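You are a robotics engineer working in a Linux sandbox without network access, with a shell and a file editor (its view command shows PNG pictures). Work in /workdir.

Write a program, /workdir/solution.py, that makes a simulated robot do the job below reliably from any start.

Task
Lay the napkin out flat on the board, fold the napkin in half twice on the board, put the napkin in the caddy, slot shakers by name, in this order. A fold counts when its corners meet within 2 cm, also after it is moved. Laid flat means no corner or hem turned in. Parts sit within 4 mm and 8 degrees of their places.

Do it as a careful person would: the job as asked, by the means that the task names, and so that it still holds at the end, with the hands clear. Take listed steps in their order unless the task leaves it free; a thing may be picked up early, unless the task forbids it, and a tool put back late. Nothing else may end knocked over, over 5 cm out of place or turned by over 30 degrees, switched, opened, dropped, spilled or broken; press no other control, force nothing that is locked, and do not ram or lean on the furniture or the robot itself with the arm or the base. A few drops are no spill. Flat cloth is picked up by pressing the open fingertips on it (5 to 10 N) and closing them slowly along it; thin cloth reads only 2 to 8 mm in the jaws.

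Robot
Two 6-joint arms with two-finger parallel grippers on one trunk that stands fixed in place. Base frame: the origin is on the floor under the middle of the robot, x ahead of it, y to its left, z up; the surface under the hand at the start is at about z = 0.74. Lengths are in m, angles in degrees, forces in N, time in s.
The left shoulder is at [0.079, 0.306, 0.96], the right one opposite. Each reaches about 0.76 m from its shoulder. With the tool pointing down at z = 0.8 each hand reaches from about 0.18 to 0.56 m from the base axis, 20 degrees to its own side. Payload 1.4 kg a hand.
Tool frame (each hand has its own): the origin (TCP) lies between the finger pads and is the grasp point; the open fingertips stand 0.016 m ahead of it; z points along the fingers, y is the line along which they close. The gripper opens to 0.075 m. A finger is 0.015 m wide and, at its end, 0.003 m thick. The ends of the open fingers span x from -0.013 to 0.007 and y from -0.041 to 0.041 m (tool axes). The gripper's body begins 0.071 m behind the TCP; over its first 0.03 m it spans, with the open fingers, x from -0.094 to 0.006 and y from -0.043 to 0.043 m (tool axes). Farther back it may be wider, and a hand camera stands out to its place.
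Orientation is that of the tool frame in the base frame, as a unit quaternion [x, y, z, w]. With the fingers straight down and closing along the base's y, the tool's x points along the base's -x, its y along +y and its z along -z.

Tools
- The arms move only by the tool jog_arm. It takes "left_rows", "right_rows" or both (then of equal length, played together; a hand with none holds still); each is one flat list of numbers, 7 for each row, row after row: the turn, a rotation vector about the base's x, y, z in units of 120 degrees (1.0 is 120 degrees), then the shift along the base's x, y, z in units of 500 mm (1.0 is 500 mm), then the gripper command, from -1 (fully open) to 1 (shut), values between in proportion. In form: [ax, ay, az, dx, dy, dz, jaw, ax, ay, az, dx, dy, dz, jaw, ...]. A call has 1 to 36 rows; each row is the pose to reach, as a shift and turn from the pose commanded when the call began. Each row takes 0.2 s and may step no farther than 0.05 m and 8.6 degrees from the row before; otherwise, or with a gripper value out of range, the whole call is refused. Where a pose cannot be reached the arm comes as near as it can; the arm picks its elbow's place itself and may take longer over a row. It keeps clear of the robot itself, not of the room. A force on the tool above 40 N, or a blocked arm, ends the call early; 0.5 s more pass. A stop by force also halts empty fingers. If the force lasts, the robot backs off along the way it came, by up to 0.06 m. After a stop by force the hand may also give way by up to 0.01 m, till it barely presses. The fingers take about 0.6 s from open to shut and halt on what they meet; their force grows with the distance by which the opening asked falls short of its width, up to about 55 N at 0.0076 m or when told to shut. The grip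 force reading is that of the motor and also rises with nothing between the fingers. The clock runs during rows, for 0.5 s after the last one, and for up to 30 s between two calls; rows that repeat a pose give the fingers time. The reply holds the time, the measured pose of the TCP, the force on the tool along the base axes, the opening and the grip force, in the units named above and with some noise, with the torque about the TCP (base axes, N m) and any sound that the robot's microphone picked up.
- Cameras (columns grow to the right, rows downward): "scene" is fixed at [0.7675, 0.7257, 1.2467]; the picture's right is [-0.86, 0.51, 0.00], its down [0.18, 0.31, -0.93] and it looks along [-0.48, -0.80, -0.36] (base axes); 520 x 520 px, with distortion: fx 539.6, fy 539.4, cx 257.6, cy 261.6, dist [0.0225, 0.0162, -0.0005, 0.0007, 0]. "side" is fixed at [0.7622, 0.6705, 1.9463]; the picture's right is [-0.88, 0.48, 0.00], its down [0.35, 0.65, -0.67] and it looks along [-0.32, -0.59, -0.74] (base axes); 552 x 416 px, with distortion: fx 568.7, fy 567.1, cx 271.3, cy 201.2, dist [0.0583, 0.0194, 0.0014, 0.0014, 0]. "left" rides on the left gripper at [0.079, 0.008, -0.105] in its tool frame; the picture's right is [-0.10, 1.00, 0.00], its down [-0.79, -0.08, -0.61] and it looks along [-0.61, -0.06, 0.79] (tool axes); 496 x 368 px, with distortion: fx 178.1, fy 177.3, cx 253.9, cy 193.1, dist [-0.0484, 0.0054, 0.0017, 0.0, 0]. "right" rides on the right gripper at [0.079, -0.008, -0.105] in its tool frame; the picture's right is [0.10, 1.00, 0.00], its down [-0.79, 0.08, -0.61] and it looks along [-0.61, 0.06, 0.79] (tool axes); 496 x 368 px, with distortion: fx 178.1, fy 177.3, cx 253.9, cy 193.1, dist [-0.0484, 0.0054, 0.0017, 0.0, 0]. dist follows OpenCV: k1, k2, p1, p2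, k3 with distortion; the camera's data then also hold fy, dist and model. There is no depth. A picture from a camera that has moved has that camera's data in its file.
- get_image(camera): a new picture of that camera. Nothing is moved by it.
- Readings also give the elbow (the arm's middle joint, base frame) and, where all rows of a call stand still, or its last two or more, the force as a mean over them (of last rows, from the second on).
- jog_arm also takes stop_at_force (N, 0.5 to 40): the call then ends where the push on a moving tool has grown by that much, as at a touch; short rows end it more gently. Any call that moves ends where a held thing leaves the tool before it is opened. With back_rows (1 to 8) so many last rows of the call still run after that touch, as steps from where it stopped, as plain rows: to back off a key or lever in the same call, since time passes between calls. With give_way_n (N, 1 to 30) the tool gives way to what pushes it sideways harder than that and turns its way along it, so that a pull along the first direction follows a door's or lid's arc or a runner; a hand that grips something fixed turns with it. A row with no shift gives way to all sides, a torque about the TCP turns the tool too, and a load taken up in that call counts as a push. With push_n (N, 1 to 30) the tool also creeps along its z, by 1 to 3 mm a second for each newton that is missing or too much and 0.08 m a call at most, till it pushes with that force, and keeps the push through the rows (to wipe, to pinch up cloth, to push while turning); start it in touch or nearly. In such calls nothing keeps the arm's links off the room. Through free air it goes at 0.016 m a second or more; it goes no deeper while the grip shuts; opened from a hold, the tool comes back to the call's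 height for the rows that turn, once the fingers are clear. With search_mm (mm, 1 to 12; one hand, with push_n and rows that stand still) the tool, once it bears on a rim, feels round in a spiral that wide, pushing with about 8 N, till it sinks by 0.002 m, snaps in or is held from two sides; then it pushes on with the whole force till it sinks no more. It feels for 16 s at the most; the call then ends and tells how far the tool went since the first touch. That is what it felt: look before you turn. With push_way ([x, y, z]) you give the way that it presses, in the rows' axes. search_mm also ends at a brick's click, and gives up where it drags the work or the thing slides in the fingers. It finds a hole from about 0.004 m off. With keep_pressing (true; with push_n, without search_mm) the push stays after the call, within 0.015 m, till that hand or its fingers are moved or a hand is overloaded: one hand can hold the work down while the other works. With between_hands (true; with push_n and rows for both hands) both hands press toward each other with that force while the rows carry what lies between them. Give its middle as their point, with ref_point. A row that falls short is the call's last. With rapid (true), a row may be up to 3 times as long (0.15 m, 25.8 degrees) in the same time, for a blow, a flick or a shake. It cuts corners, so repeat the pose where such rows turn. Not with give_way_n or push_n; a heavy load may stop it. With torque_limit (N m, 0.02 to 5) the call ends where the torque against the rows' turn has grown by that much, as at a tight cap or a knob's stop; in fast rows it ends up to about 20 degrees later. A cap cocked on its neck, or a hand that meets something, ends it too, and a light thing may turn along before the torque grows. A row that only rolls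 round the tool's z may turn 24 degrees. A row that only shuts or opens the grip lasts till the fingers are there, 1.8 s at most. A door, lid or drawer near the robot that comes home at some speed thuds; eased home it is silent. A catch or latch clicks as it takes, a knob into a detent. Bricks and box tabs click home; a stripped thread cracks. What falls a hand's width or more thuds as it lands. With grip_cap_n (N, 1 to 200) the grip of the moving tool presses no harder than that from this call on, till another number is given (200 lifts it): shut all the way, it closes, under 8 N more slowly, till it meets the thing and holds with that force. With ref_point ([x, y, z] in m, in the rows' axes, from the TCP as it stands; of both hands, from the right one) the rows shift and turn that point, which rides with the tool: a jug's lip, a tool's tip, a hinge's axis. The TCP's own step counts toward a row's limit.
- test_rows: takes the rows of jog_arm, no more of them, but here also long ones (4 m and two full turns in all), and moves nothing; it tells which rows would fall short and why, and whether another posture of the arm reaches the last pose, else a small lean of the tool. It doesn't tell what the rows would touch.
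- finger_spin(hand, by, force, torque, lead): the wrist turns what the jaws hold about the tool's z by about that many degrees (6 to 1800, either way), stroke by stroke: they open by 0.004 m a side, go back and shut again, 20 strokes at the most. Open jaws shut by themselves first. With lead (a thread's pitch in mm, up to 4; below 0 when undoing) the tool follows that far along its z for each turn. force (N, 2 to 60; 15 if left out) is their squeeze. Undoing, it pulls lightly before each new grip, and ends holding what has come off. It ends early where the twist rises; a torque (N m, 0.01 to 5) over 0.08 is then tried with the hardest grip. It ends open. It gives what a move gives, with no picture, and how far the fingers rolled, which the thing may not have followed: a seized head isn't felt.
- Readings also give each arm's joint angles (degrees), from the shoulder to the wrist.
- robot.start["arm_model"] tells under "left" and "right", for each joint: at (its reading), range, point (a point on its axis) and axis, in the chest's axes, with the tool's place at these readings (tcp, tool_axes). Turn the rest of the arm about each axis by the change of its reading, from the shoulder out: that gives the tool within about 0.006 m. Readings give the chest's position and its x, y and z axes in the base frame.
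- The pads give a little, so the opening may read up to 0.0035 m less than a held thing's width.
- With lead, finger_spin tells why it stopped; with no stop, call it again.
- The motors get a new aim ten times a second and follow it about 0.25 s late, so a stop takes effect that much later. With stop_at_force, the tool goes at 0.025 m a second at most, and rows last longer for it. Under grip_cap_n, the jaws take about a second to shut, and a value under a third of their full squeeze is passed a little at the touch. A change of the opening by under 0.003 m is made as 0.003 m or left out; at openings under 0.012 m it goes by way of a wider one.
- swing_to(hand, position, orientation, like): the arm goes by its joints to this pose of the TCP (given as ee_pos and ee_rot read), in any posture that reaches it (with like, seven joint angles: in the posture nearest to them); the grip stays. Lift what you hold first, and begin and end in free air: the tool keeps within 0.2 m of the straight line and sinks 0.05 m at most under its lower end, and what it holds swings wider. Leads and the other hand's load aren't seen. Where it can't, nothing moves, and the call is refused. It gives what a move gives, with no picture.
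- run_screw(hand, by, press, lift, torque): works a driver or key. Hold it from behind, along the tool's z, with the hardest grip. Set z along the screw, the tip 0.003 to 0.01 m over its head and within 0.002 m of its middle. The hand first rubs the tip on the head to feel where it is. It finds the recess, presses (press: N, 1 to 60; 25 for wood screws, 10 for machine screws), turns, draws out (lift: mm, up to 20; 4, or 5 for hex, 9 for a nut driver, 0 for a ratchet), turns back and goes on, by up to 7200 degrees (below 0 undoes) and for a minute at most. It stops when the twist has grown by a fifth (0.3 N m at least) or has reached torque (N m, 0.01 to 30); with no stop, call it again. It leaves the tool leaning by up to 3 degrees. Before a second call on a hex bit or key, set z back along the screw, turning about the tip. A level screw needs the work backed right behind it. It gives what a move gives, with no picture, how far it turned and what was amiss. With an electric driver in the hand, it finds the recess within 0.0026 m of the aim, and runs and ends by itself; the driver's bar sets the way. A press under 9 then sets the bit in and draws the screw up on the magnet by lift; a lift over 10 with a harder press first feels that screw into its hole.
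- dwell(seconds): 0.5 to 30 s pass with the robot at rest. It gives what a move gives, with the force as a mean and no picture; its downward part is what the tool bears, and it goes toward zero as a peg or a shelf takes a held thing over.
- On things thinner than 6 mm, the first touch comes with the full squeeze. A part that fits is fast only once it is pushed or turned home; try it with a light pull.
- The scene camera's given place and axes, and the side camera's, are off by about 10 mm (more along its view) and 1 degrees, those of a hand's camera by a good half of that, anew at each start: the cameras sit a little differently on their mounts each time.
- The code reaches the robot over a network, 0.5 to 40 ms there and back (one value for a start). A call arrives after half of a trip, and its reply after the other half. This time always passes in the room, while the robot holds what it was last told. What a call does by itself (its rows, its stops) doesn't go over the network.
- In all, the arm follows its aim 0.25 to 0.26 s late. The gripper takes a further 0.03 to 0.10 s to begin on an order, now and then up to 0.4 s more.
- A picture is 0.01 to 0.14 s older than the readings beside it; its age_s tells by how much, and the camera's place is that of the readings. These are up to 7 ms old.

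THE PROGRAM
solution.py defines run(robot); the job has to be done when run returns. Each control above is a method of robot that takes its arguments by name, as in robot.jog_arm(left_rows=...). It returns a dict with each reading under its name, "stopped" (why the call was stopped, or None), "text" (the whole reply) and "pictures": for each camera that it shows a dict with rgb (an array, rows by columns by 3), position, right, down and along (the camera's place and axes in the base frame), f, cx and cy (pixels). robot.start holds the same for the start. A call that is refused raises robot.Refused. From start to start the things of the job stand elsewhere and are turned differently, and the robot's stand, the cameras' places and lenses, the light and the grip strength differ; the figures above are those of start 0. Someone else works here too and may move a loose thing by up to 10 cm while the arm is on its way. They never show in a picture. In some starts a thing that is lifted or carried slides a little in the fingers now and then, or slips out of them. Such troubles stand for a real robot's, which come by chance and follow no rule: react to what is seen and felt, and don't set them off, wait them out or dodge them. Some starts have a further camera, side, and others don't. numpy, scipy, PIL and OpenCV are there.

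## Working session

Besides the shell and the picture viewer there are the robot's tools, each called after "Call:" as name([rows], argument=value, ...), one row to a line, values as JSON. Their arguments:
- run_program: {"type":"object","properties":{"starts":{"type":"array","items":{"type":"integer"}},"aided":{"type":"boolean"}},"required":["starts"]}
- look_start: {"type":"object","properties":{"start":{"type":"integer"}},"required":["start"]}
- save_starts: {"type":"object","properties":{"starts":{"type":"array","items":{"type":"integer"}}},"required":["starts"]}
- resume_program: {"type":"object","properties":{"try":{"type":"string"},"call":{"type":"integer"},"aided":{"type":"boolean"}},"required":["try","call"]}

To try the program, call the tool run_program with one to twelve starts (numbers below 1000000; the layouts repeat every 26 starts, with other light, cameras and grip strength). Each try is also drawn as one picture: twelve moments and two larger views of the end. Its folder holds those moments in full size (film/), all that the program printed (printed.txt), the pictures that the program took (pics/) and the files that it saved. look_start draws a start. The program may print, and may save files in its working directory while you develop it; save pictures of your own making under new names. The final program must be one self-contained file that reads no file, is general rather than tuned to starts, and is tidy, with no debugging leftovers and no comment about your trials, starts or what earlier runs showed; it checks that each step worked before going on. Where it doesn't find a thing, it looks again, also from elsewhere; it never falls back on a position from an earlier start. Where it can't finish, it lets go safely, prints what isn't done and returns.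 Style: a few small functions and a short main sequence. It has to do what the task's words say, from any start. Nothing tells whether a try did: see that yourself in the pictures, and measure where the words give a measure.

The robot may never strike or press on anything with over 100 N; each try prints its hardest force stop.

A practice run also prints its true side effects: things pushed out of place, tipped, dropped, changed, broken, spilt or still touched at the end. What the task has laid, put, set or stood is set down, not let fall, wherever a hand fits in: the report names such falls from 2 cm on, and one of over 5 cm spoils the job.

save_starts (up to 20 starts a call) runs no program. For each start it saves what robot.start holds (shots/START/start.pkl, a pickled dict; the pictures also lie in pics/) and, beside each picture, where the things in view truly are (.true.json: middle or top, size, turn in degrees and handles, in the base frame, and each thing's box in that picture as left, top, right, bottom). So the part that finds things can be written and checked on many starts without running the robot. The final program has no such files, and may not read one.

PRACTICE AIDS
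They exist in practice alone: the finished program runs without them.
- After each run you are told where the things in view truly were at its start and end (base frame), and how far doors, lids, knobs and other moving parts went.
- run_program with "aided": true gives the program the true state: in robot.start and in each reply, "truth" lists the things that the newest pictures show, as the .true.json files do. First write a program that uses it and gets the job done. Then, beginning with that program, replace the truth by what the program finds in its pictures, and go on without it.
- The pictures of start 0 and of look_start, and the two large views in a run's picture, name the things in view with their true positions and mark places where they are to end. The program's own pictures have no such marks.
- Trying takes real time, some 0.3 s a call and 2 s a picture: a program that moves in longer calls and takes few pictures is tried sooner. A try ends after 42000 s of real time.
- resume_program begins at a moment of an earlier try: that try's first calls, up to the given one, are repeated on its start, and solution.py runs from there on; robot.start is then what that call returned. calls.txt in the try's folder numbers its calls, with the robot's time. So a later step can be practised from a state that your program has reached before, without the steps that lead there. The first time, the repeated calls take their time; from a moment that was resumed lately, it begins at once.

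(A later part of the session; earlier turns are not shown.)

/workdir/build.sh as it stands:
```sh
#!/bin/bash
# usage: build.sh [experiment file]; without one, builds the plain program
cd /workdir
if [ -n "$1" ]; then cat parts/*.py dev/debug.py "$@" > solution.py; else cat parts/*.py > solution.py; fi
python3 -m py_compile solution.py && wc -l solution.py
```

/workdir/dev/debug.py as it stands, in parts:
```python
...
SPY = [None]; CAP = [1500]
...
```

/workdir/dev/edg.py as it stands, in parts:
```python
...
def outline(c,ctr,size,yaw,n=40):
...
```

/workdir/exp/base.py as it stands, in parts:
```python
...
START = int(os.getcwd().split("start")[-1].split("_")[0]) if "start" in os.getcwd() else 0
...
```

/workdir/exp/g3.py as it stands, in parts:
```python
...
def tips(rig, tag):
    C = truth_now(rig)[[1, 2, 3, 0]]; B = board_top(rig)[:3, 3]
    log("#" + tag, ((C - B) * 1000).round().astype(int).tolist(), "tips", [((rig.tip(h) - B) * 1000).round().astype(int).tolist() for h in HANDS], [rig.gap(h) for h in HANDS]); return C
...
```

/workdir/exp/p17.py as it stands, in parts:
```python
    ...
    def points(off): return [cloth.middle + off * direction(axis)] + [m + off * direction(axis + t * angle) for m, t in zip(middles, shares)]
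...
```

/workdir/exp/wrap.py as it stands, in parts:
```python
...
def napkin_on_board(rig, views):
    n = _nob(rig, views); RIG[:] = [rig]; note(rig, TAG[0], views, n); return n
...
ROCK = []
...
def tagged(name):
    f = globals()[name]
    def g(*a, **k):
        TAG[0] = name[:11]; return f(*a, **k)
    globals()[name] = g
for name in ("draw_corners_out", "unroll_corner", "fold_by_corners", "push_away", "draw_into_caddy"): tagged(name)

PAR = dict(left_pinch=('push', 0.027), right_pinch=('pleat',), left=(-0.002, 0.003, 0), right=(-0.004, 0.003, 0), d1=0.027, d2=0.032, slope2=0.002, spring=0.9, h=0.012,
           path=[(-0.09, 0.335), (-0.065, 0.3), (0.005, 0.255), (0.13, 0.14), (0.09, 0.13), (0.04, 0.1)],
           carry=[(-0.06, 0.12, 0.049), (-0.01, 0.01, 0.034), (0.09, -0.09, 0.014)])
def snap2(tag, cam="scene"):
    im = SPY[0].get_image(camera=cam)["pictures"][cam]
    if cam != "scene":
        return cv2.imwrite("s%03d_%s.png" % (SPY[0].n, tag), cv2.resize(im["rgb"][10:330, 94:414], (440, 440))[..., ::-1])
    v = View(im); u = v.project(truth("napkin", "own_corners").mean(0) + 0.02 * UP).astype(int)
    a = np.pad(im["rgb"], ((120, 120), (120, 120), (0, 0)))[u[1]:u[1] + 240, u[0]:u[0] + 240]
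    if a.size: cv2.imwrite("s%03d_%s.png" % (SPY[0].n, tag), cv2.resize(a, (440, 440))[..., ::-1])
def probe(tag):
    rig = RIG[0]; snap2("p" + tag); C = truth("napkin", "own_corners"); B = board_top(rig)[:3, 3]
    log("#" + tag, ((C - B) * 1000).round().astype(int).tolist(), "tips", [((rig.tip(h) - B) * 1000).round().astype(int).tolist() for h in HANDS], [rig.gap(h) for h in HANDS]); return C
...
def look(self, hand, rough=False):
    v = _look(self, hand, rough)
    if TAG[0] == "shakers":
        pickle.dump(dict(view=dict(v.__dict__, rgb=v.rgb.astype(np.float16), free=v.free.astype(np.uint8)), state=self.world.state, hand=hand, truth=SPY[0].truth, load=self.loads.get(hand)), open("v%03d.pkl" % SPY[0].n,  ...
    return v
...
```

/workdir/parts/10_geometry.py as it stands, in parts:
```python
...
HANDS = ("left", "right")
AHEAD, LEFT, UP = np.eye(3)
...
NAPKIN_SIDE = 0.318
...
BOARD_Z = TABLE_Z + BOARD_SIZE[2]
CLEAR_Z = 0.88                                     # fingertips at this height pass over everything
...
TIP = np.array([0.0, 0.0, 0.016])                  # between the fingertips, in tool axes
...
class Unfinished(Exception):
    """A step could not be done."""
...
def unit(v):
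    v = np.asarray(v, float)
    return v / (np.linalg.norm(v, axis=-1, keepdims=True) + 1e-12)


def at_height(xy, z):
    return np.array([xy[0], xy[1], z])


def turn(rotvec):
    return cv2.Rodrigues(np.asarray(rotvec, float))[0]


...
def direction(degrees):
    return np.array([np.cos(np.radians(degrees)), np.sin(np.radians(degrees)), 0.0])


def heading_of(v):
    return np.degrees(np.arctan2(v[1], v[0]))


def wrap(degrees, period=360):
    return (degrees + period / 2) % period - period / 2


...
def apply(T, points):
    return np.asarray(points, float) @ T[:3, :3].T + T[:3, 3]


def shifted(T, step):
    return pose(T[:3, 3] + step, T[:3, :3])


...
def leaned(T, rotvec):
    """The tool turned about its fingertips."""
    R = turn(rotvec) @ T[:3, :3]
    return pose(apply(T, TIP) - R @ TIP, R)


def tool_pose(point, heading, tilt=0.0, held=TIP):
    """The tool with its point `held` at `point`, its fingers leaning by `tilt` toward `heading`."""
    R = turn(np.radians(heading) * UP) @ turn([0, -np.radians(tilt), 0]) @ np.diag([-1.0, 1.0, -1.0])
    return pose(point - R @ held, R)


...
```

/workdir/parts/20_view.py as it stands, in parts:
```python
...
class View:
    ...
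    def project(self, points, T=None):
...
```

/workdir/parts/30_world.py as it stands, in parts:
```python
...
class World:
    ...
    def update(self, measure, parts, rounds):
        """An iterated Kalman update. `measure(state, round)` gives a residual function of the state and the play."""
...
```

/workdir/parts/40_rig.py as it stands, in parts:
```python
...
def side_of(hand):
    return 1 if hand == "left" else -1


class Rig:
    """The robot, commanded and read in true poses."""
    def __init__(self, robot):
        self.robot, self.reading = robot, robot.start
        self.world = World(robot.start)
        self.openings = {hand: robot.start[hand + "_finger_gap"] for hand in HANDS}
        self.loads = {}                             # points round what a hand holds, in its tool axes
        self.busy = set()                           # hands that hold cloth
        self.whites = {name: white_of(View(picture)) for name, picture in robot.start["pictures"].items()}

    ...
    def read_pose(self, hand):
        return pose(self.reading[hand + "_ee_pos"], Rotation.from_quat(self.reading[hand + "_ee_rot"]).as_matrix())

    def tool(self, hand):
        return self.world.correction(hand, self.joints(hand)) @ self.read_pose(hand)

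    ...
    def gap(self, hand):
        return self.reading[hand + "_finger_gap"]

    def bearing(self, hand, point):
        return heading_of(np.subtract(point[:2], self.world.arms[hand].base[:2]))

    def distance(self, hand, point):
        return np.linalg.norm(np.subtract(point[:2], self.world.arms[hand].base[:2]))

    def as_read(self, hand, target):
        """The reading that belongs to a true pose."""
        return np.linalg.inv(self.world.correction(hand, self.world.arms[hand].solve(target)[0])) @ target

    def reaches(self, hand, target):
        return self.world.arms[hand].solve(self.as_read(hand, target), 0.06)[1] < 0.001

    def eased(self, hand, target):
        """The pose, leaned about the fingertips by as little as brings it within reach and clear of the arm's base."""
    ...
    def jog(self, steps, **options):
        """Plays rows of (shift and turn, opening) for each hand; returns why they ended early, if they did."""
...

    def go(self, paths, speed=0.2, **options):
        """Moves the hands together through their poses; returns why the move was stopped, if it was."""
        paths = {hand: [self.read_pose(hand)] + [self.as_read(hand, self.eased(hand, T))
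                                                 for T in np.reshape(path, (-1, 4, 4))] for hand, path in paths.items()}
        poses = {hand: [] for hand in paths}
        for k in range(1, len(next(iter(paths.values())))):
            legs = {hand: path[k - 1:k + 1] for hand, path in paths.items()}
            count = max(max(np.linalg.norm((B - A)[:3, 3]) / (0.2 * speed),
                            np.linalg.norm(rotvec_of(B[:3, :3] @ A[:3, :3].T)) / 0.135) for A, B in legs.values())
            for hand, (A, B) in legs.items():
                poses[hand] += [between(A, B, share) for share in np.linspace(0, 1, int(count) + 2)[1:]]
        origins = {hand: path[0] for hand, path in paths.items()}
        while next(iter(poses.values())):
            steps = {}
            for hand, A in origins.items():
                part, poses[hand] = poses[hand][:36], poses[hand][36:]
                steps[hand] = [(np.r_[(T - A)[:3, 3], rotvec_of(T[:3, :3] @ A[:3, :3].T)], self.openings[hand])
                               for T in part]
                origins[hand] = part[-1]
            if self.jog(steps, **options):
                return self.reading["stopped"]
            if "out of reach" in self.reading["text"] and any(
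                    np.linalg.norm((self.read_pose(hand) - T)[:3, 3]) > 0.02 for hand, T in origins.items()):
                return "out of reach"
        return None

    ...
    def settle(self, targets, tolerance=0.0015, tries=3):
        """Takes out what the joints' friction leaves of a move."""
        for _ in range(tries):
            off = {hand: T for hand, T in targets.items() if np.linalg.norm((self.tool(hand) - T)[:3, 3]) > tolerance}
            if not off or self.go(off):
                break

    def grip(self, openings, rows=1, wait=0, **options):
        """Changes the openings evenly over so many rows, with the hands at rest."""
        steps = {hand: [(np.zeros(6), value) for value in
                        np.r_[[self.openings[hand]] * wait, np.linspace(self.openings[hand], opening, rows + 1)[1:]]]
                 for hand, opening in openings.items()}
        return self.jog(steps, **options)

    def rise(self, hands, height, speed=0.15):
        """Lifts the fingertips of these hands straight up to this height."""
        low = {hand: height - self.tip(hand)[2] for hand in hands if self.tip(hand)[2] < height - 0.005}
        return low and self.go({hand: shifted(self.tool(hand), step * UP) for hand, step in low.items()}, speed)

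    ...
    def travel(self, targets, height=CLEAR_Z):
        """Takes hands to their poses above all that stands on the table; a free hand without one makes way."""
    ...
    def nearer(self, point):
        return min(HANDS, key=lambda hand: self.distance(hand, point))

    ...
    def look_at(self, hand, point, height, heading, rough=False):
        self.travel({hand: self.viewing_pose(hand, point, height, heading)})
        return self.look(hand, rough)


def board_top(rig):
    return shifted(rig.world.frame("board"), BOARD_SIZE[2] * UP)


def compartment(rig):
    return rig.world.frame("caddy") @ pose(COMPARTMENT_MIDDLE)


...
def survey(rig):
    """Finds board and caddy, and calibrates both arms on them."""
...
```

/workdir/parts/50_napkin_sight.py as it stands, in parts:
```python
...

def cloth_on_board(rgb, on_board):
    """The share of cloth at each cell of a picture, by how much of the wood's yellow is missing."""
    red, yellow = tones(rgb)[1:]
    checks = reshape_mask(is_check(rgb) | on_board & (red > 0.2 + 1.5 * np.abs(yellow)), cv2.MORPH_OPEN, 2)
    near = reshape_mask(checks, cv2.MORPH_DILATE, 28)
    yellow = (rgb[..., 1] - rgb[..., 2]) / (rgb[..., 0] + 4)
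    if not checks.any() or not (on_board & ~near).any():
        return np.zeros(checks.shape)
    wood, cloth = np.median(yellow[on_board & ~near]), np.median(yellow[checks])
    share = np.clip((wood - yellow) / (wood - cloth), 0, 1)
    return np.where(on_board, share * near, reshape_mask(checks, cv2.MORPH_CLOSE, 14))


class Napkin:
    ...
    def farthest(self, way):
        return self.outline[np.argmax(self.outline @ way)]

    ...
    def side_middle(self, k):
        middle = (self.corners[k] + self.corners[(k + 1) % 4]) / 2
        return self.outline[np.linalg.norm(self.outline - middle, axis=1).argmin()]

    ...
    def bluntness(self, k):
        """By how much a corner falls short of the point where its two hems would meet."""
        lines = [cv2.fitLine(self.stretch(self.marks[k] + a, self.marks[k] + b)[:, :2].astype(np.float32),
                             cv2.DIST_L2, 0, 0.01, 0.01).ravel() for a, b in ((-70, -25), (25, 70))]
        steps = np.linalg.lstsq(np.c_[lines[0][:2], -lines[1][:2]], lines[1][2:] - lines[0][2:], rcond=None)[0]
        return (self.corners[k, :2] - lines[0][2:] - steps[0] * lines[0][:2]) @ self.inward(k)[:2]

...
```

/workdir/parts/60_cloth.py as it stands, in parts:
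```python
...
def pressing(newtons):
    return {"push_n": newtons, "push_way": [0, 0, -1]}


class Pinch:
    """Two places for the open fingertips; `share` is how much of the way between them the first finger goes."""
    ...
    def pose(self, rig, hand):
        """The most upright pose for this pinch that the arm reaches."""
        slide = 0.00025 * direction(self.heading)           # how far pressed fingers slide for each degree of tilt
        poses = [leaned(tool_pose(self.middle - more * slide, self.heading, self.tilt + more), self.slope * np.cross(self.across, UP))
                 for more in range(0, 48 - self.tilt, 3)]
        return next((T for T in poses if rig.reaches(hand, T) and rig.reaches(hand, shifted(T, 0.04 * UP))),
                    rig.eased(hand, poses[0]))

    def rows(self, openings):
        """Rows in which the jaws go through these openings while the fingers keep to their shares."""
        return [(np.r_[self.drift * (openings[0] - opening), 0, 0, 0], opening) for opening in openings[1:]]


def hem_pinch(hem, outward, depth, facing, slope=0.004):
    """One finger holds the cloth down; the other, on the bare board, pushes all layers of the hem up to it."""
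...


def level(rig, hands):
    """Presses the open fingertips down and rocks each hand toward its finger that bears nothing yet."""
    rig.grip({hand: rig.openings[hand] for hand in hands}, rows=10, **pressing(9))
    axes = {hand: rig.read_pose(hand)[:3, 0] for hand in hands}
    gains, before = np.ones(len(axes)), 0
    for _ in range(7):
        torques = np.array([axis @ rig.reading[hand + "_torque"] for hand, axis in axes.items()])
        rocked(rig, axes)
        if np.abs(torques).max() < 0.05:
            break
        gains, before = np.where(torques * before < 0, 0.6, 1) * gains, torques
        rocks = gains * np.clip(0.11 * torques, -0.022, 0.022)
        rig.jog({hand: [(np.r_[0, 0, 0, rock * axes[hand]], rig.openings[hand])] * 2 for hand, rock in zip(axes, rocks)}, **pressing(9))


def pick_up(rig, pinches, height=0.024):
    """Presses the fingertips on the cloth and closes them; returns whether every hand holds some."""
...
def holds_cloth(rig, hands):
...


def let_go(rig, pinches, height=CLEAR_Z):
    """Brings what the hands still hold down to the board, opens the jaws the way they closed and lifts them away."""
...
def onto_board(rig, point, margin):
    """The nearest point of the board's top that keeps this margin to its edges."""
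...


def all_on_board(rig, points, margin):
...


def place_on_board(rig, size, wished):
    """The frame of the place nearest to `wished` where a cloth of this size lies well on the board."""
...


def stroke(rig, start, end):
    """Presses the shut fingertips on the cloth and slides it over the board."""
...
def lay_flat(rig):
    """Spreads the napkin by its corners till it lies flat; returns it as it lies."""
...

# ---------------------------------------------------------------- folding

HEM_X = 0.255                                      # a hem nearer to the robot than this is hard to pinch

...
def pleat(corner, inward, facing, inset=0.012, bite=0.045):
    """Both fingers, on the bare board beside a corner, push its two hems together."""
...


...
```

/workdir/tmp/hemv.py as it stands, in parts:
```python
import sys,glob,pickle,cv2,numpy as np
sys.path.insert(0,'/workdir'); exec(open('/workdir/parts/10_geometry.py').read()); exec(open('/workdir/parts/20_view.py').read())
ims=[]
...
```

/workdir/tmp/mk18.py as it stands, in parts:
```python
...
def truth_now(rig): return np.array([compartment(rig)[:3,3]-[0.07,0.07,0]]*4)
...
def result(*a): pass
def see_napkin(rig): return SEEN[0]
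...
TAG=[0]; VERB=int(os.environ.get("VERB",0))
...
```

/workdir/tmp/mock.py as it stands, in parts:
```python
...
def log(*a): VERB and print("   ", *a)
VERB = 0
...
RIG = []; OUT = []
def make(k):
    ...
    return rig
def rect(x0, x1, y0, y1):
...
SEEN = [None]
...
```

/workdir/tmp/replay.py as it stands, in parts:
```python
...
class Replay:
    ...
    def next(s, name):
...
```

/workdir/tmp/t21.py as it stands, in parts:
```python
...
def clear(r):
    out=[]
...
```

```bash
cd /workdir; cp -r parts parts_old111; python3 - <<'E'
import re
p='parts/60_cloth.py'; s=open(p).read()
i=s.index('\n\n# ---------------------------------------------------------------- folding')
s=s[:i].rstrip('\n')+'\n'
s=s.replace('''def level(rig, hands):
    """Presses the open fingertips down and rocks each hand toward its finger that bears nothing yet."""
    rig.grip({hand: rig.openings[hand] for hand in hands}, rows=10, **pressing(9))''','''def pleat(corner, inward, facing, inset, bite):
    """Both fingers, on the bare board beside a corner, push its two hems together."""
    middle, across = corner + inset * inward, np.cross(inward, UP)
    return Pinch(middle - bite / 2 * across, middle + bite / 2 * across, facing)


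def level(rig, hands, rows=10):
    """Presses the open fingertips down and rocks each hand toward its finger that bears nothing yet."""
    rig.grip({hand: rig.openings[hand] for hand in hands}, rows=rows, **pressing(9))''')
open(p,'w').write(s)
p='parts/10_geometry.py'; s=open(p).read()
s=s.replace('''def tool_pose(''','''def yawed(degrees):
    return turn(np.radians(degrees) * UP)


def tool_pose(''').replace("R = turn(np.radians(heading) * UP) @ turn([0,","R = yawed(heading) @ turn([0,")
open(p,'w').write(s)
p='parts/40_rig.py'; s=open(p).read()
s=s.replace('''        self.busy = set() ''','''        self.aims = {}                              # the pose, as read, that each hand was last sent to
        self.busy = set() ''')
s=s.replace('''    def go(self, paths, speed=0.2, **options):
        """Moves the hands together through their poses; returns why the move was stopped, if it was."""
        paths = {hand: [self.read_pose(hand)] + [self.as_read(hand, self.eased(hand, T))
                                                 for T in np.reshape(path, (-1, 4, 4))] for hand, path in paths.items()}
''','''    def go(self, paths, speed=0.2, held_back=False, **options):
        """Moves the hands together through their poses; returns why the move was stopped, if it was.

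        What the last move fell short by is made up for, unless the hands are `held_back` by taut cloth.
        """
        paths = {hand: [self.aims[hand] if held_back else self.read_pose(hand)] +
                 [self.as_read(hand, self.eased(hand, T)) for T in np.reshape(path, (-1, 4, 4))] for hand, path in paths.items()}
        self.aims.update({hand: path[-1] for hand, path in paths.items()})
''')
open(p,'w').write(s)
E
cat > parts/62_folds.py <<'E'


# ---------------------------------------------------------------- folding

HEM_X = 0.255                                      # a hem nearer to the robot than this is hard to pinch
STRIP_SIZE = np.array([NAPKIN_SIDE, NAPKIN_SIDE / 2])
# The way of the held hem, ahead and up from where it is to end: the cloth hangs free, then its lower half is laid down.
HANGING = np.array([-0.09, 0, 0.335])
LANDING = np.array([[-0.065, 0, 0.3], [0.005, 0, 0.255], [0.07, 0, 0.195], [0.13, 0, 0.14]])
TURNED_BACK = np.array([0.09, 0, 0.115])
LOWERING = np.array([[[0.06, 0, 0.095], [0.03, 0, 0.07]], [[0.012, 0, 0.035], [0, 0, 0.012]]])


def push_away(rig, napkin):
    """Slides the flat napkin till both hands have room at its near hem; returns it as it lies."""
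    for _ in range(3):
        short = HEM_X - napkin.corners[1:3, 0].min()
        if short < 0.01:
            break
        start = onto_board(rig, napkin.side_middle(3) - 0.07 * AHEAD, short + 0.03)
        stroke(rig, start, start + (short + 0.01) * AHEAD)
        napkin = see_napkin(rig)
    return napkin


def hem_frame(left, right):
    """The frame at the middle of a near hem, from its corners."""
    return pose((left + right) / 2, yawed(heading_of(left - right) - 90))


def near_hem(napkin):
    return hem_frame(napkin.farthest(direction(135)), napkin.farthest(direction(-135)))


def near_left_corner(napkin):
    """The frame of that corner of a strip whose near end alone is in view."""
    k = np.argmax(napkin.outline @ direction(150))
    hem = min((napkin.stretch(k + 15, k + 110), napkin.stretch(k - 110, k - 15)), key=lambda points: points[:, 1].mean())
    R = yawed(np.clip(wrap(heading_of(fit_line(hem)) - 90, 180), -20, 20))
    around = napkin.outline - napkin.outline[k]
    beyond = (around[np.linalg.norm(around, axis=1) < 0.04] @ R[:, 1]).max()
    return pose(napkin.outline[k] + beyond / 2 * R[:, 1], R)


def grips_at(rig, frame, tips):
    """The hands as they are turned now, in the axes of this frame, with their fingertips at these points of it."""
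    turns = {hand: frame[:3, :3].T @ rig.tool(hand)[:3, :3] for hand in tips}
    return {hand: pose(tips[hand] - R @ TIP, R) for hand, R in turns.items()}


def move_hem(rig, grips, frames, speed, held_back=False):
    """Takes the held hem through these frames."""
    stopped = rig.go({hand: [frame @ T for frame in frames] for hand, T in grips.items()}, speed, held_back)
    if stopped or not holds_cloth(rig, grips):
        raise Unfinished("the napkin was lost while it was being folded")


def slack(rig, grips):
    """How much closer the hands are to come than these grips, so that the hem between them is just slack."""
    wished = np.linalg.norm(apply(grips["left"], TIP) - apply(grips["right"], TIP))
    return max(wished - np.linalg.norm(rig.tip("left") - rig.tip("right")), 0) + 0.003


def lower_hem(rig, grips, find_frame):
    """Lowers the held hem by sight onto the one on the board; returns the frame of that one."""
    for steps in LOWERING:
        below = napkin_on_board(rig, [rig.look(hand) for hand in HANDS])
        if below is None:
            raise Unfinished("the lower half of the napkin is not to be seen")
        frame = find_frame(below)
        move_hem(rig, grips, [frame @ pose(step) for step in steps], 0.06)
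    return frame


def first_fold(rig, napkin):
    """Lifts the flat napkin by its near corners and lays it down doubled; returns whether it was picked up."""
    left, right = napkin.corners[1:3]
    hem = hem_frame(left, right)
    # The weave gives differently at the two corners: the left is pushed in along its diagonal, the right pleated.
    pinches = {"left": hem_pinch(left, hem[:3, :3] @ direction(135), 0.027, 45, 0),
               "right": pleat(right, hem[:3, :3] @ direction(45), 45, 0.012, 0.045)}
    try:
        if not pick_up(rig, pinches):
            return False
        grips = grips_at(rig, hem, {"left": [0.018, 0.145, 0], "right": [0.0045, -0.145, 0]})
        middle = board_top(rig)[:3, 3]
        place = at_height([max(middle[0] - 0.129, 0.345), middle[1]], BOARD_Z)
        move_hem(rig, grips, [hem @ pose([0.04, 0, 0.17])] + [pose(place + step) for step in (HANGING, *LANDING)], 0.1)
        closer = slack(rig, grips); log("slack1", round(closer * 1000))
        grips = {hand: shifted(T, -side_of(hand) * closer / 2 * LEFT) for hand, T in grips.items()}
        move_hem(rig, grips, [pose(place + TURNED_BACK)], 0.1, held_back=True)
        end = lower_hem(rig, grips, near_hem) @ pose(LOWERING[-1, -1])
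        rig.settle({hand: end @ T for hand, T in grips.items()}, 0.002, tries=1); probe("placed")
    finally:
        let_go(rig, pinches)
    return True


def swivel(rig, strip, axis, goal):
    """Presses two fingertips on the middle of the strip and turns it from this heading to straight ahead."""
    legs = int(abs(axis) / 32) + 1
    shares, path = np.linspace(0, 1, 4 * legs + 1), []
    for share in shares:
        half = np.abs(yawed((1 - share) * axis)[:2, :2]) @ STRIP_SIZE / 2
        middle = onto_board(rig, strip.middle + share * (goal - strip.middle), half + 0.006)
        path.append(np.maximum(middle, [0.24 + half[0], -np.inf, 0]) if share else strip.middle)
    hand = min(HANDS, key=lambda hand: max(rig.distance(hand, point) for point in path))
    headings = rig.bearing(hand, path[2 * legs]) + axis * (0.5 - shares)
    tilt = next((tilt for tilt in range(0, 36, 4) if all(
        rig.reaches(hand, tool_pose(point + 0.01 * UP, heading, tilt)) for point, heading in zip(path, headings))), 36)
    log("swivel", hand, round(axis), "tilt", tilt)
    rig.openings[hand] = 0.06
    above = {hand: tool_pose(path[0] + 0.02 * UP, headings[0], tilt)}
    if not rig.travel(above):
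        rig.settle(above, 0.002)
        for k in range(0, 4 * legs, 4):
            level(rig, [hand], 3 if k else 10)
            R, tip = rig.tool(hand)[:3, :3], rig.tip(hand)
            turns = [yawed(heading - headings[k]) @ R for heading in headings[k + 1:k + 5]]
            rig.go({hand: [pose(at_height(point, tip[2]) - R @ TIP, R) for point, R in zip(path[k + 1:], turns)]}, 0.06, **pressing(7)); swivelled(rig, hand)
    rig.rise([hand], BOARD_Z + 0.04, 0.08)


def turn_strip(rig, strip):
    """Turns the doubled napkin till it points away from the robot, open to the left; returns it as it lies."""
    def stretch(goal):
        turning = min(max(rig.distance(hand, goal), rig.distance(hand, strip.middle)) for hand in HANDS)
        taking = max(rig.distance(hand, goal + [-0.14, side_of(hand) * 0.06, 0]) for hand in HANDS)
        return max(turning, 0.48) + max(taking, 0.48) + 0.05 * abs(goal[1])

    goal = min((onto_board(rig, (0.42, y), np.array([0.18, 0.105])) for y in np.arange(-0.2, 0.21, 0.01)), key=stretch)
    axis = strip.axis % 180
    for _ in range(3):
        swivel(rig, strip, axis, goal)
        strip = see_napkin(rig); result(rig, "turned")
        axis = wrap(strip.axis, 180)
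        if abs(axis) < 15 and all_on_board(rig, strip.corners[1:3], 0.012) and strip.corners[1:3, 0].min() > 0.24:
            return strip
    raise Unfinished("the doubled napkin cannot be turned")


def take_end(rig, strip, pinches):
    """Takes the strip's open corner, leans that hand out of the way and takes the closed one; returns whether both hold."""
    yaw = wrap(strip.axis, 180)
    pinch = pinches["left"] = pleat(strip.corners[1], direction(yaw - 45), -45, *PAR["A"])
    if not pick_up(rig, {"left": pinch}, 0.014) or not 0.0018 <= rig.gap("left") < 0.005:
        return False
    rig.go({"left": leaned(tool_pose(at_height(pinch.middle, BOARD_Z + 0.01), pinch.heading),
                           np.radians(30) * np.cross(direction(-100), UP))}, 0.1)
    outward, corner = direction(yaw - 135), strip.corners[2]
    rig.travel({"right": shifted(hem_pinch(corner, outward, 0.032, -45).pose(rig, "right"), 0.07 * UP)})
    seen = napkin_on_board(rig, [rig.look("right")])
    if seen and np.linalg.norm(seen.farthest(outward) - corner) < 0.045:
        corner = seen.farthest(outward)
    pinches["right"] = hem_pinch(corner, outward, 0.032, -45, 0.002)
    return pick_up(rig, {"right": pinches["right"]}, 0.012)


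def second_fold(rig, strip):
    """Lifts the strip by its near end and lays it down doubled; returns whether it was picked up."""
    pinches, start = {}, pose(strip.corners[1], yawed(wrap(strip.axis, 180)))
    try:
        if not take_end(rig, strip, pinches):
            return False
        probe("heldE")
        tip = np.array(PAR["tip2"])
        grips = grips_at(rig, start, {"left": tip, "right": tip + [0.004, -PAR["span"], 0]})
        upright = {hand: leaned(T, np.radians(-12) * LEFT) for hand, T in grips.items()}
        place = onto_board(rig, (0.41, 0), np.array([0.145, 0.12])) + [-0.055, 0.08, 0]
        landing = [pose(place + step) for step in (HANGING, *LANDING)]
        move_hem(rig, upright, [start @ pose([0.03, 0, 0.15])] + landing, 0.11); landed(rig)
        for _ in range(PAR["lands"] - 1):
            move_hem(rig, upright, [pose(place + [0.01, 0, 0.26]), landing[0]], 0.15, held_back=True); hanging(rig)
            move_hem(rig, upright, landing[1:], 0.12, held_back=True); landed(rig)
        closer = slack(rig, grips); log("slack2", round(closer * 1000))
        grips["right"] = shifted(grips["right"], closer * LEFT)
        move_hem(rig, grips, [pose(place + TURNED_BACK)], 0.1, held_back=True)
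        end = lower_hem(rig, grips, near_left_corner) @ pose(LOWERING[-1, -1]); probe("low2")
        let_go(rig, {"right": pinches.pop("right")})
        if PAR["unlean"]:
            grips["left"] = tool_pose(tip, -45)
        rig.settle({"left": end @ grips["left"]}); probe("placed2")
    finally:
        let_go(rig, pinches)
    return True
E
python3 - <<'E'
p='/workdir/parts/50_napkin_sight.py'; s=open(p).read()
s=s.replace('''def cloth_on_board(''','''def fit_line(points):
    """The direction of the line through these points and a point on it, as four numbers."""
    return cv2.fitLine(points[:, :2].astype(np.float32), cv2.DIST_L2, 0, 0.01, 0.01).ravel()


def cloth_on_board(''')
s=s.replace('''        lines = [cv2.fitLine(self.stretch(self.marks[k] + a, self.marks[k] + b)[:, :2].astype(np.float32),
                             cv2.DIST_L2, 0, 0.01, 0.01).ravel() for a, b in ((-70, -25), (25, 70))]
''','''        lines = [fit_line(self.stretch(self.marks[k] + a, self.marks[k] + b)) for a, b in ((-70, -25), (25, 70))]
''')
open(p,'w').write(s)
p='/workdir/exp/wrap.py'; s=open(p).read()
s=s.replace('for name in ("draw_corners_out", "unroll_corner", "fold_by_corners", "push_away", "draw_into_caddy"): tagged(name)','for name in ("draw_corners_out", "unroll_corner", "first_fold", "push_away", "turn_strip", "second_fold"): tagged(name)')
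i=s.index("PAR = dict("); j=s.index("def snap2")
s=s[:i]+'''PAR = dict(A=(0.02, 0.064), tip2=(0.016, -0.02, 0.003), span=0.118, lands=2, unlean=0)
def mm(v): return (np.asarray(v) * 1000).round().astype(int).tolist()
def swivelled(rig, hand):
    C = truth_now(rig); d = C[1] + C[2] - C[0] - C[3]; log("swiv", round(heading_of(d)), "tq", round(100 * rig.read_pose(hand)[:3, 0] @ rig.reading[hand + "_torque"]), "F", rig.reading[hand + "_contact_force"], "rock", [r[0] for r in ROCK]); ROCK[:] = []
def hanging(rig):
    rig.grip({h: 0.0 for h in HANDS}, rows=2); C = truth_now(rig); log("HANG", mm(C[2] - C[1]))
def landed(rig):
    C = truth_now(rig); log("LAND", mm(C[2] - C[1]), "sep", int(1000 * np.linalg.norm(rig.tip("left") - rig.tip("right")))); TAG[0] = "landed"
    napkin_on_board(rig, [rig.look(hand) for hand in HANDS]); TAG[0] = "second_fold"
'''+s[j:]
open(p,'w').write(s)
E
cat tmp/mk18.py
```

```text
exec(open('/workdir/tmp/mock.py').read())
exec(open('/workdir/exp/p18.py').read())
def truth(*a): return np.zeros((4,3))
def truth_now(rig): return np.array([compartment(rig)[:3,3]-[0.07,0.07,0]]*4)
def spread(C): return 0
def note(*a): pass
def result(*a): pass
def see_napkin(rig): return SEEN[0]
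_l=level
def level(rig,hands):
    for h in hands: rig.robot.r[h+"_torque"]=np.zeros(3)
    _l(rig,hands)
TAG=[0]; VERB=int(os.environ.get("VERB",0))
for s,V in VARIANTS.items():
    k=s%26; rig = make(k); B = board_top(rig)[:3, 3]
    p = strip_place(rig); strip = rect(p[0], p[0] + 0.15, p[1] - 0.158, p[1] + 0.158)
    g = onto_board(rig, np.array([0.42, 0, BOARD_Z]), np.array([0.185, 0.105])); g[0]=max(g[0],0.414)
    SEEN[0] = rect(g[0]-0.158,g[0]+0.158,g[1]-0.078,g[1]+0.078)
    strip = turn_strip(rig, strip); probe("turned"); held = take_end(rig, strip, V)
    c = onto_board(rig, np.array([0.41, 0, BOARD_Z]), 0.145)
    SEEN[0]=rect(c[0]-0.078,c[0]+0.078,c[1]-0.078,c[1]+0.078)
    drape2(rig,*held,V); gather(rig,SEEN[0],V["g"]); n=SEEN[0]
    c = onto_board(rig, np.array([min(compartment(rig)[0,3]+0.08,0.47), -2, BOARD_Z]), 0.105); SEEN[0]=rect(c[0]-0.078,c[0]+0.078,c[1]-0.078,c[1]+0.078)
    carry(rig, n, V); probe("end"); print(k, B[:2], "%.0fs" % rig.robot.t, *OUT)
```

```bash
cd /workdir; cat > exp/p19.py <<'E'
def open_corner(n, opened=135):
    yaw = opened + wrap(n.yaw + 45 - opened, 90)
    near = n.outline[np.linalg.norm(n.outline - n.farthest(direction(yaw)), axis=1) < 0.06]
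    normals = [direction(yaw + a) for a in (45, -45)]
    return at_height(sum((near @ v).max() * v for v in normals), BOARD_Z), unit(sum(normals))
def close_up(rig, point, tag):
    hand = rig.nearer(point); v = rig.look_at(hand, point, 0.85, 0); u = v.project(point).astype(int)
    a = np.pad(np.clip(v.rgb, 0, 255).astype(np.uint8), ((90, 90), (90, 90), (0, 0)))[u[1]:u[1] + 180, u[0]:u[0] + 180]
    if a.size: cv2.imwrite("s%03d_%s.png" % (SPY[0].n, tag), cv2.resize(a, (440, 440), interpolation=cv2.INTER_CUBIC)[..., ::-1])
def iron(rig, n, kind):
    corner, out = open_corner(n); hand = rig.nearer(corner)
    way, inset, width = dict(across=(90, 0.026, 0.05), along=(0, 0.032, 0.05), pat=(90, 0.022, 0))[kind]
    p = corner - inset * out; q = Pinch(p - 0.02 * direction(heading_of(out) + way), p + 0.02 * direction(heading_of(out) + way), rig.bearing(hand, p))
    rig.openings[hand] = 0.0; T = shifted(q.pose(rig, hand), 0.03 * UP)
    rig.travel({hand: T}, BOARD_Z + 0.07); rig.go({hand: shifted(T, -0.012 * UP)}); rig.grip({hand: 0.0}, rows=10, **pressing(4))
    if width: rig.jog({hand: q.rows(np.r_[0, np.linspace(0.013, width, 8), width])}, **pressing(4))
    rig.rise([hand], BOARD_Z + 0.07, 0.08); probe(kind)
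def carry(rig, n, kind):
    inside = compartment(rig); centre = inside[:3, 3]
    if kind == "side": out = direction(n.yaw - 90); corner = n.side_middle(2); pinch = hem_pinch(corner, out, 0.04, 0, 0.002)
    else: out = direction(n.yaw - 45); corner = n.farthest(out); pinch = hem_pinch(corner, out, 0.04, 45)
    hand = min(HANDS, key=lambda hand: max(rig.distance(hand, corner), rig.distance(hand, centre - 0.08 * LEFT)))
    if pick_up(rig, {hand: pinch}, 0.022):
        probe("heldC"); tip = rig.tip(hand); h = 0.795
        if kind == "line":
            way = unit((centre - n.middle) * [1, 1, 0]); end = centre + 0.08 * way; H = heading_of(way) + 90
            P = [(tip, h, pinch.heading), (n.middle + 0.17 * way, h, H), (end - 0.05 * way, h, H), (end, 0.762, H)]
        elif kind == "diamond":
            way = -inside[:3, 1]; end = centre + 0.08 * way; H = heading_of(way) + 90
            P = [(tip, h, pinch.heading), (centre - 0.06 * way, h, H), (end - 0.05 * way, h, H), (end, 0.762, H)]
        else:
            way = -inside[:3, 1]; end = centre + 0.06 * way; H = heading_of(way) + 90
            P = [(tip, h, pinch.heading), (centre - 0.2 * way if tip[1] > centre[1] + 0.22 else tip, 0.815, H), (centre - 0.05 * way, 0.815, H), (end - 0.04 * way, 0.79, H), (end, 0.762, H)]
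        rig.go({hand: [tool_pose(at_height(p, z), heading) for p, z, heading in P]}, 0.07); probe("carried")
    rig.grip({hand: 0.025}, rows=4); rig.rise([hand], CLEAR_Z, 0.1); rig.busy.clear(); rig.openings[hand] = 0.0
    v = rig.look_at(hand, centre, 0.97, 0); note(rig, "caddy", [v], None, centre); result(rig, "caddy")
    log("in caddy", mm(apply(np.linalg.inv(compartment(rig)), truth_now(rig))))

I1, I2, I3 = ("across", "along"), ("along", "across"), ("pat", "across")
VARIANTS = {2966: dict(span=0.118, lands=2, unlean=0, irons=I1, carry="line"), 2992: dict(span=0.108, lands=2, unlean=1, irons=I2, carry="diamond"), 3018: dict(span=0.128, lands=1, unlean=1, irons=I3, carry="side"),
            2327: dict(span=0.108, lands=1, unlean=0, irons=I3, carry="line"), 2353: dict(span=0.128, lands=2, unlean=1, irons=I1, carry="diamond"), 2379: dict(span=0.118, lands=2, unlean=0, irons=I2, carry="side"),
            2300: dict(span=0.128, lands=2, unlean=0, irons=I2, carry="line"), 2326: dict(span=0.118, lands=1, unlean=1, irons=I3, carry="diamond"), 2352: dict(span=0.108, lands=2, unlean=1, irons=I1, carry="side"),
            2191: dict(span=0.118, lands=2, unlean=1, irons=I3, carry="line"), 2217: dict(span=0.108, lands=2, unlean=0, irons=I1, carry="diamond"), 2243: dict(span=0.128, lands=1, unlean=0, irons=I2, carry="side")}
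def experiment(robot):
    V = VARIANTS[START]; log("V", V); CAP[0] = 200; PAR.update(V)
    rig = Rig(robot); survey(rig); RIG[:] = [rig]
    n = lay_flat(rig); log("FLAT"); CAP[0] = 440
    while not first_fold(rig, push_away(rig, n)): n = lay_flat(rig)
    TAG[0] = "strip"; n = see_napkin(rig); result(rig, "strip")
    n = turn_strip(rig, n)
    while not second_fold(rig, n): TAG[0] = "again"; n = see_napkin(rig); result(rig, "again")
    TAG[0] = "square"; n = see_napkin(rig); result(rig, "square")
    if spread(truth("napkin", "own_corners")) > 70: return
    close_up(rig, open_corner(n)[0], "near1")
    for kind in V["irons"]: iron(rig, n, kind)
    close_up(rig, open_corner(n)[0], "near2")
    TAG[0] = "fixed"; n = see_napkin(rig); result(rig, "fixed")
    carry(rig, n, V["carry"])
E
cat > tmp/mk19.py <<'E'
exec(open('/workdir/tmp/mock.py').read())
exec(open('/workdir/exp/p19.py').read())
PAR = dict(A=(0.02, 0.064), tip2=(0.016, -0.02, 0.003), span=0.118, lands=2, unlean=0)
def truth(*a): return np.zeros((4,3))
def truth_now(rig): return np.array([compartment(rig)[:3,3]-[0.07,0.07,0]]*4)
def spread(C): return 0
def note(*a): pass
def mm(v): return v
def result(*a): pass
def swivelled(*a): pass
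def hanging(*a): probe("hang")
def landed(*a): probe("land")
def see_napkin(rig): return SEEN[0]
_l=level
def level(rig,hands,rows=10):
    for h in hands: rig.robot.r[h+"_torque"]=np.zeros(3)
    _l(rig,hands,rows)
TAG=[0]; VERB=int(os.environ.get("VERB",0))
VS=list(VARIANTS.values())
for k in range(26):
    V=VS[k%12]; PAR.update(V); rig = make(k); B = board_top(rig)[:3, 3]
    c = place_on_board(rig, NAPKIN_SIDE+0.01,(0.42,0))[:3,3]; c[0]=max(c[0],0.41); flat=rect(c[0]-0.158,c[0]+0.158,c[1]-0.158,c[1]+0.158)
    p = [max(B[0]-0.154,0.32),B[1]]; SEEN[0] = strip = rect(p[0], p[0] + 0.15, p[1] - 0.155, p[1] + 0.155)
    first_fold(rig,flat)
    g = onto_board(rig, np.array([0.42, 0, BOARD_Z]), np.array([0.185, 0.105])); g[0]=max(g[0],0.414)
    SEEN[0] = rect(g[0]-0.158,g[0]+0.158,g[1]-0.078,g[1]+0.078)
    try: strip = turn_strip(rig, strip)
    except Unfinished as e: print(k,e); strip=SEEN[0]
    probe("turned")
    c = onto_board(rig, np.array([0.41, 0, BOARD_Z]), np.array([0.145,0.12]))
    seq=[SEEN[0]]+[rect(c[0]-0.078,c[0]+0.078,c[1]-0.078,c[1]+0.078)]*9
    napkin_on_board=lambda *a: seq.pop(0)
    second_fold(rig,strip); n=SEEN[0]=seq[0]; napkin_on_board=lambda *a: SEEN[0]
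    for kind in V["irons"]: iron(rig,n,kind)
    carry(rig, n, V["carry"]); probe("end"); print(k, B[:2], V["carry"], "%.0fs" % rig.robot.t, *OUT)
E
python3 tmp/mk19.py 2>&1 | cut -c1-330
```

```text
0 [ 0.41  -0.222] line 138s placed[l0 r0] turned[l0 r0] heldE[l30 r3] land[l38 r14] hang[l33 r26] land[l38 r14] low2[l30 r3] placed2[l30 r3] across[l0 r0] along[l0 r0] heldC[l0 r4] carried[l0 r0] end[l0 r0]
1 [ 0.502 -0.015] diamond 138s placed[l0 r0] turned[l0 r8] heldE[l30 r3] land[l34 r20] hang[l33 r25] land[l34 r20] low2[l30 r3] placed2[l0 r3] along[l0 r0] across[l0 r0] heldC[l0 r13] carried[l0 r0] end[l0 r0]
2 [0.515 0.082] side 124s placed[l0 r0] turned[l4 r0] heldE[l30 r3] land[l36 r20] low2[l30 r3] placed2[l0 r3] pat[l0 r0] across[l0 r0] heldC[l0 r2] carried[l0 r0] end[l0 r0]
3 [ 0.463 -0.058] line 126s placed[l0 r0] turned[l0 r0] heldE[l30 r3] land[l30 r14] low2[l30 r3] placed2[l30 r3] pat[l0 r0] across[l0 r0] heldC[l0 r7] carried[l0 r0] end[l0 r0]
4 [ 0.344 -0.21 ] diamond 140s placed[l0 r2] turned[l0 r0] heldE[l30 r3] land[l33 r14] hang[l30 r26] land[l33 r14] low2[l30 r3] placed2[l0 r3] across[l0 r0] along[l0 r0] heldC[l0 r4] carried[l0 r0] end[l0 r0]
5 [0.359 0.344] side 137s placed[l0 r21] turned[l0 r0] heldE[l30 r3] land[l30 r41] hang[l50 r39] land[l30 r41] low2[l30 r12] placed2[l30 r15] along[l0 r0] across[l0 r0] heldC[l2 r0] carried[l0 r0] end[l0 r0]
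6 [ 0.514 -0.116] line 140s placed[l0 r0] turned[l0 r4] heldE[l30 r3] land[l39 r17] hang[l33 r22] land[l39 r17] low2[l30 r3] placed2[l30 r3] along[l0 r0] across[l0 r0] heldC[l0 r13] carried[l0 r0] end[l0 r5]
7 [ 0.409 -0.005] diamond 125s placed[l0 r0] turned[l0 r0] heldE[l30 r3] land[l30 r14] low2[l30 r3] placed2[l0 r3] pat[l0 r0] across[l0 r0] heldC[l0 r5] carried[l0 r0] end[l0 r0]
8 [ 0.465 -0.06 ] side 138s placed[l0 r0] turned[l0 r0] heldE[l30 r3] land[l30 r14] hang[l30 r22] land[l30 r14] low2[l30 r3] placed2[l0 r3] across[l0 r0] along[l0 r0] heldC[l0 r2] carried[l0 r0] end[l0 r0]
9 [0.441 0.137] line 131s placed[l0 r0] turned[l0 r0] heldE[l30 r3] land[l30 r17] hang[l32 r24] land[l30 r17] low2[l30 r3] placed2[l0 r3] pat[l0 r0] across[l0 r0] heldC[l0 r10] carried[l0 r0] end[l0 r0]
10 [ 0.408 -0.11 ] diamond 138s placed[l0 r0] turned[l0 r0] heldE[l30 r3] land[l30 r14] hang[l30 r22] land[l30 r14] low2[l30 r3] placed2[l30 r3] across[l0 r0] along[l0 r0] heldC[l0 r4] carried[l0 r0] end[l0 r0]
11 [ 0.504 -0.099] side 133s placed[l0 r0] turned[l0 r4] heldE[l30 r3] land[l34 r17] low2[l30 r3] placed2[l30 r3] along[l0 r0] across[l0 r0] heldC[l0 r2] carried[l0 r0] end[l0 r5]
12 [ 0.509 -0.205] line 139s placed[l0 r0] turned[l0 r0] heldE[l30 r3] land[l45 r14] hang[l36 r23] land[l45 r14] low2[l30 r3] placed2[l30 r3] across[l0 r0] along[l0 r0] heldC[l0 r7] carried[l0 r9] end[l0 r10]
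13 [ 0.44 -0.26] diamond 143s placed[l0 r0] turned[l0 r0] heldE[l30 r3] land[l43 r14] hang[l39 r26] land[l43 r14] low2[l30 r3] placed2[l9 r3] along[l0 r0] across[l0 r0] heldC[l0 r4] carried[l0 r9] end[l0 r10]
14 [0.402 0.197] side 126s placed[l3 r0] turned[l0 r0] heldE[l30 r3] land[l30 r22] low2[l30 r3] placed2[l0 r3] pat[l0 r0] across[l0 r0] heldC[l0 r4!50] carried[l0 r0] end[l0 r0]
15 [ 0.495 -0.008] line 126s placed[l0 r0] turned[l0 r8] heldE[l30 r3] land[l34 r20] low2[l30 r3] placed2[l30 r3] pat[l0 r0] across[l0 r0] heldC[l0 r13] carried[l0 r0] end[l0 r0]
16 [ 0.407 -0.004] diamond 138s placed[l0 r0] turned[l0 r0] heldE[l30 r3] land[l30 r14] hang[l30 r22] land[l30 r14] low2[l30 r3] placed2[l0 r3] across[l0 r0] along[l0 r0] heldC[l0 r5] carried[l0 r0] end[l0 r0]
17 [ 0.508 -0.101] side 138s placed[l0 r0] turned[l0 r4] heldE[l30 r3] land[l36 r20] hang[l33 r22] land[l36 r20] low2[l30 r3] placed2[l30 r3] along[l0 r0] across[l0 r0] heldC[l0 r2] carried[l0 r0] end[l0 r5]
18 [ 0.496 -0.01 ] line 137s placed[l0 r0] turned[l0 r8] heldE[l30 r3] land[l34 r17] hang[l33 r22] land[l34 r17] low2[l30 r3] placed2[l30 r3] along[l0 r0] across[l0 r0] heldC[l0 r13] carried[l0 r0] end[l0 r0]
19 [0.459 0.045] diamond 126s placed[l0 r0] turned[l0 r0] heldE[l30 r3] land[l30 r14] low2[l30 r3] placed2[l0 r3] pat[l0 r0] across[l0 r0] heldC[l0 r5] carried[l0 r0] end[l0 r0]
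20 [ 0.465 -0.061] side 138s placed[l0 r0] turned[l0 r0] heldE[l30 r3] land[l30 r14] hang[l30 r22] land[l30 r14] low2[l30 r3] placed2[l0 r3] across[l0 r0] along[l0 r0] heldC[l0 r2] carried[l0 r0] end[l0 r0]
21 [ 0.357 -0.068] line 134s placed[l0 r0] turned[l0 r0] heldE[l30 r3] land[l30 r14] hang[l30 r24] land[l30 r14] low2[l30 r3] placed2[l0 r3] pat[l0 r0] across[l0 r0] heldC[l0 r5] carried[l0 r0] end[l0 r0]
22 [ 0.457 -0.111] diamond 139s placed[l0 r0] turned[l0 r0] heldE[l30 r3] land[l30 r14] hang[l30 r22] land[l30 r14] low2[l30 r3] placed2[l30 r3] across[l0 r0] along[l0 r0] heldC[l0 r4] carried[l0 r0] end[l0 r0]
23 [ 0.346 -0.262] side 131s placed[l0 r0] turned[l0 r0] heldE[l30 r3] land[l41 r14] low2[l30 r3] placed2[l30 r3] along[l0 r0] across[l0 r0] heldC[l0 r2] carried[l0 r0] end[l0 r0]
24 [ 0.408 -0.01 ] line 136s placed[l0 r0] turned[l0 r0] heldE[l30 r3] land[l30 r14] hang[l30 r22] land[l30 r14] low2[l30 r3] placed2[l30 r3] across[l0 r0] along[l0 r0] heldC[l0 r5] carried[l0 r0] end[l0 r0]
25 [ 0.462 -0.062] diamond 139s placed[l0 r0] turned[l0 r0] heldE[l30 r3] land[l30 r14] hang[l30 r22] land[l30 r14] low2[l30 r3] placed2[l0 r3] along[l0 r0] across[l0 r0] heldC[l0 r7] carried[l0 r0] end[l0 r0]
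```

```bash
cd /workdir; ./build.sh exp/base.py exp/wrap.py exp/p19.py
```

```text
1689 solution.py
```

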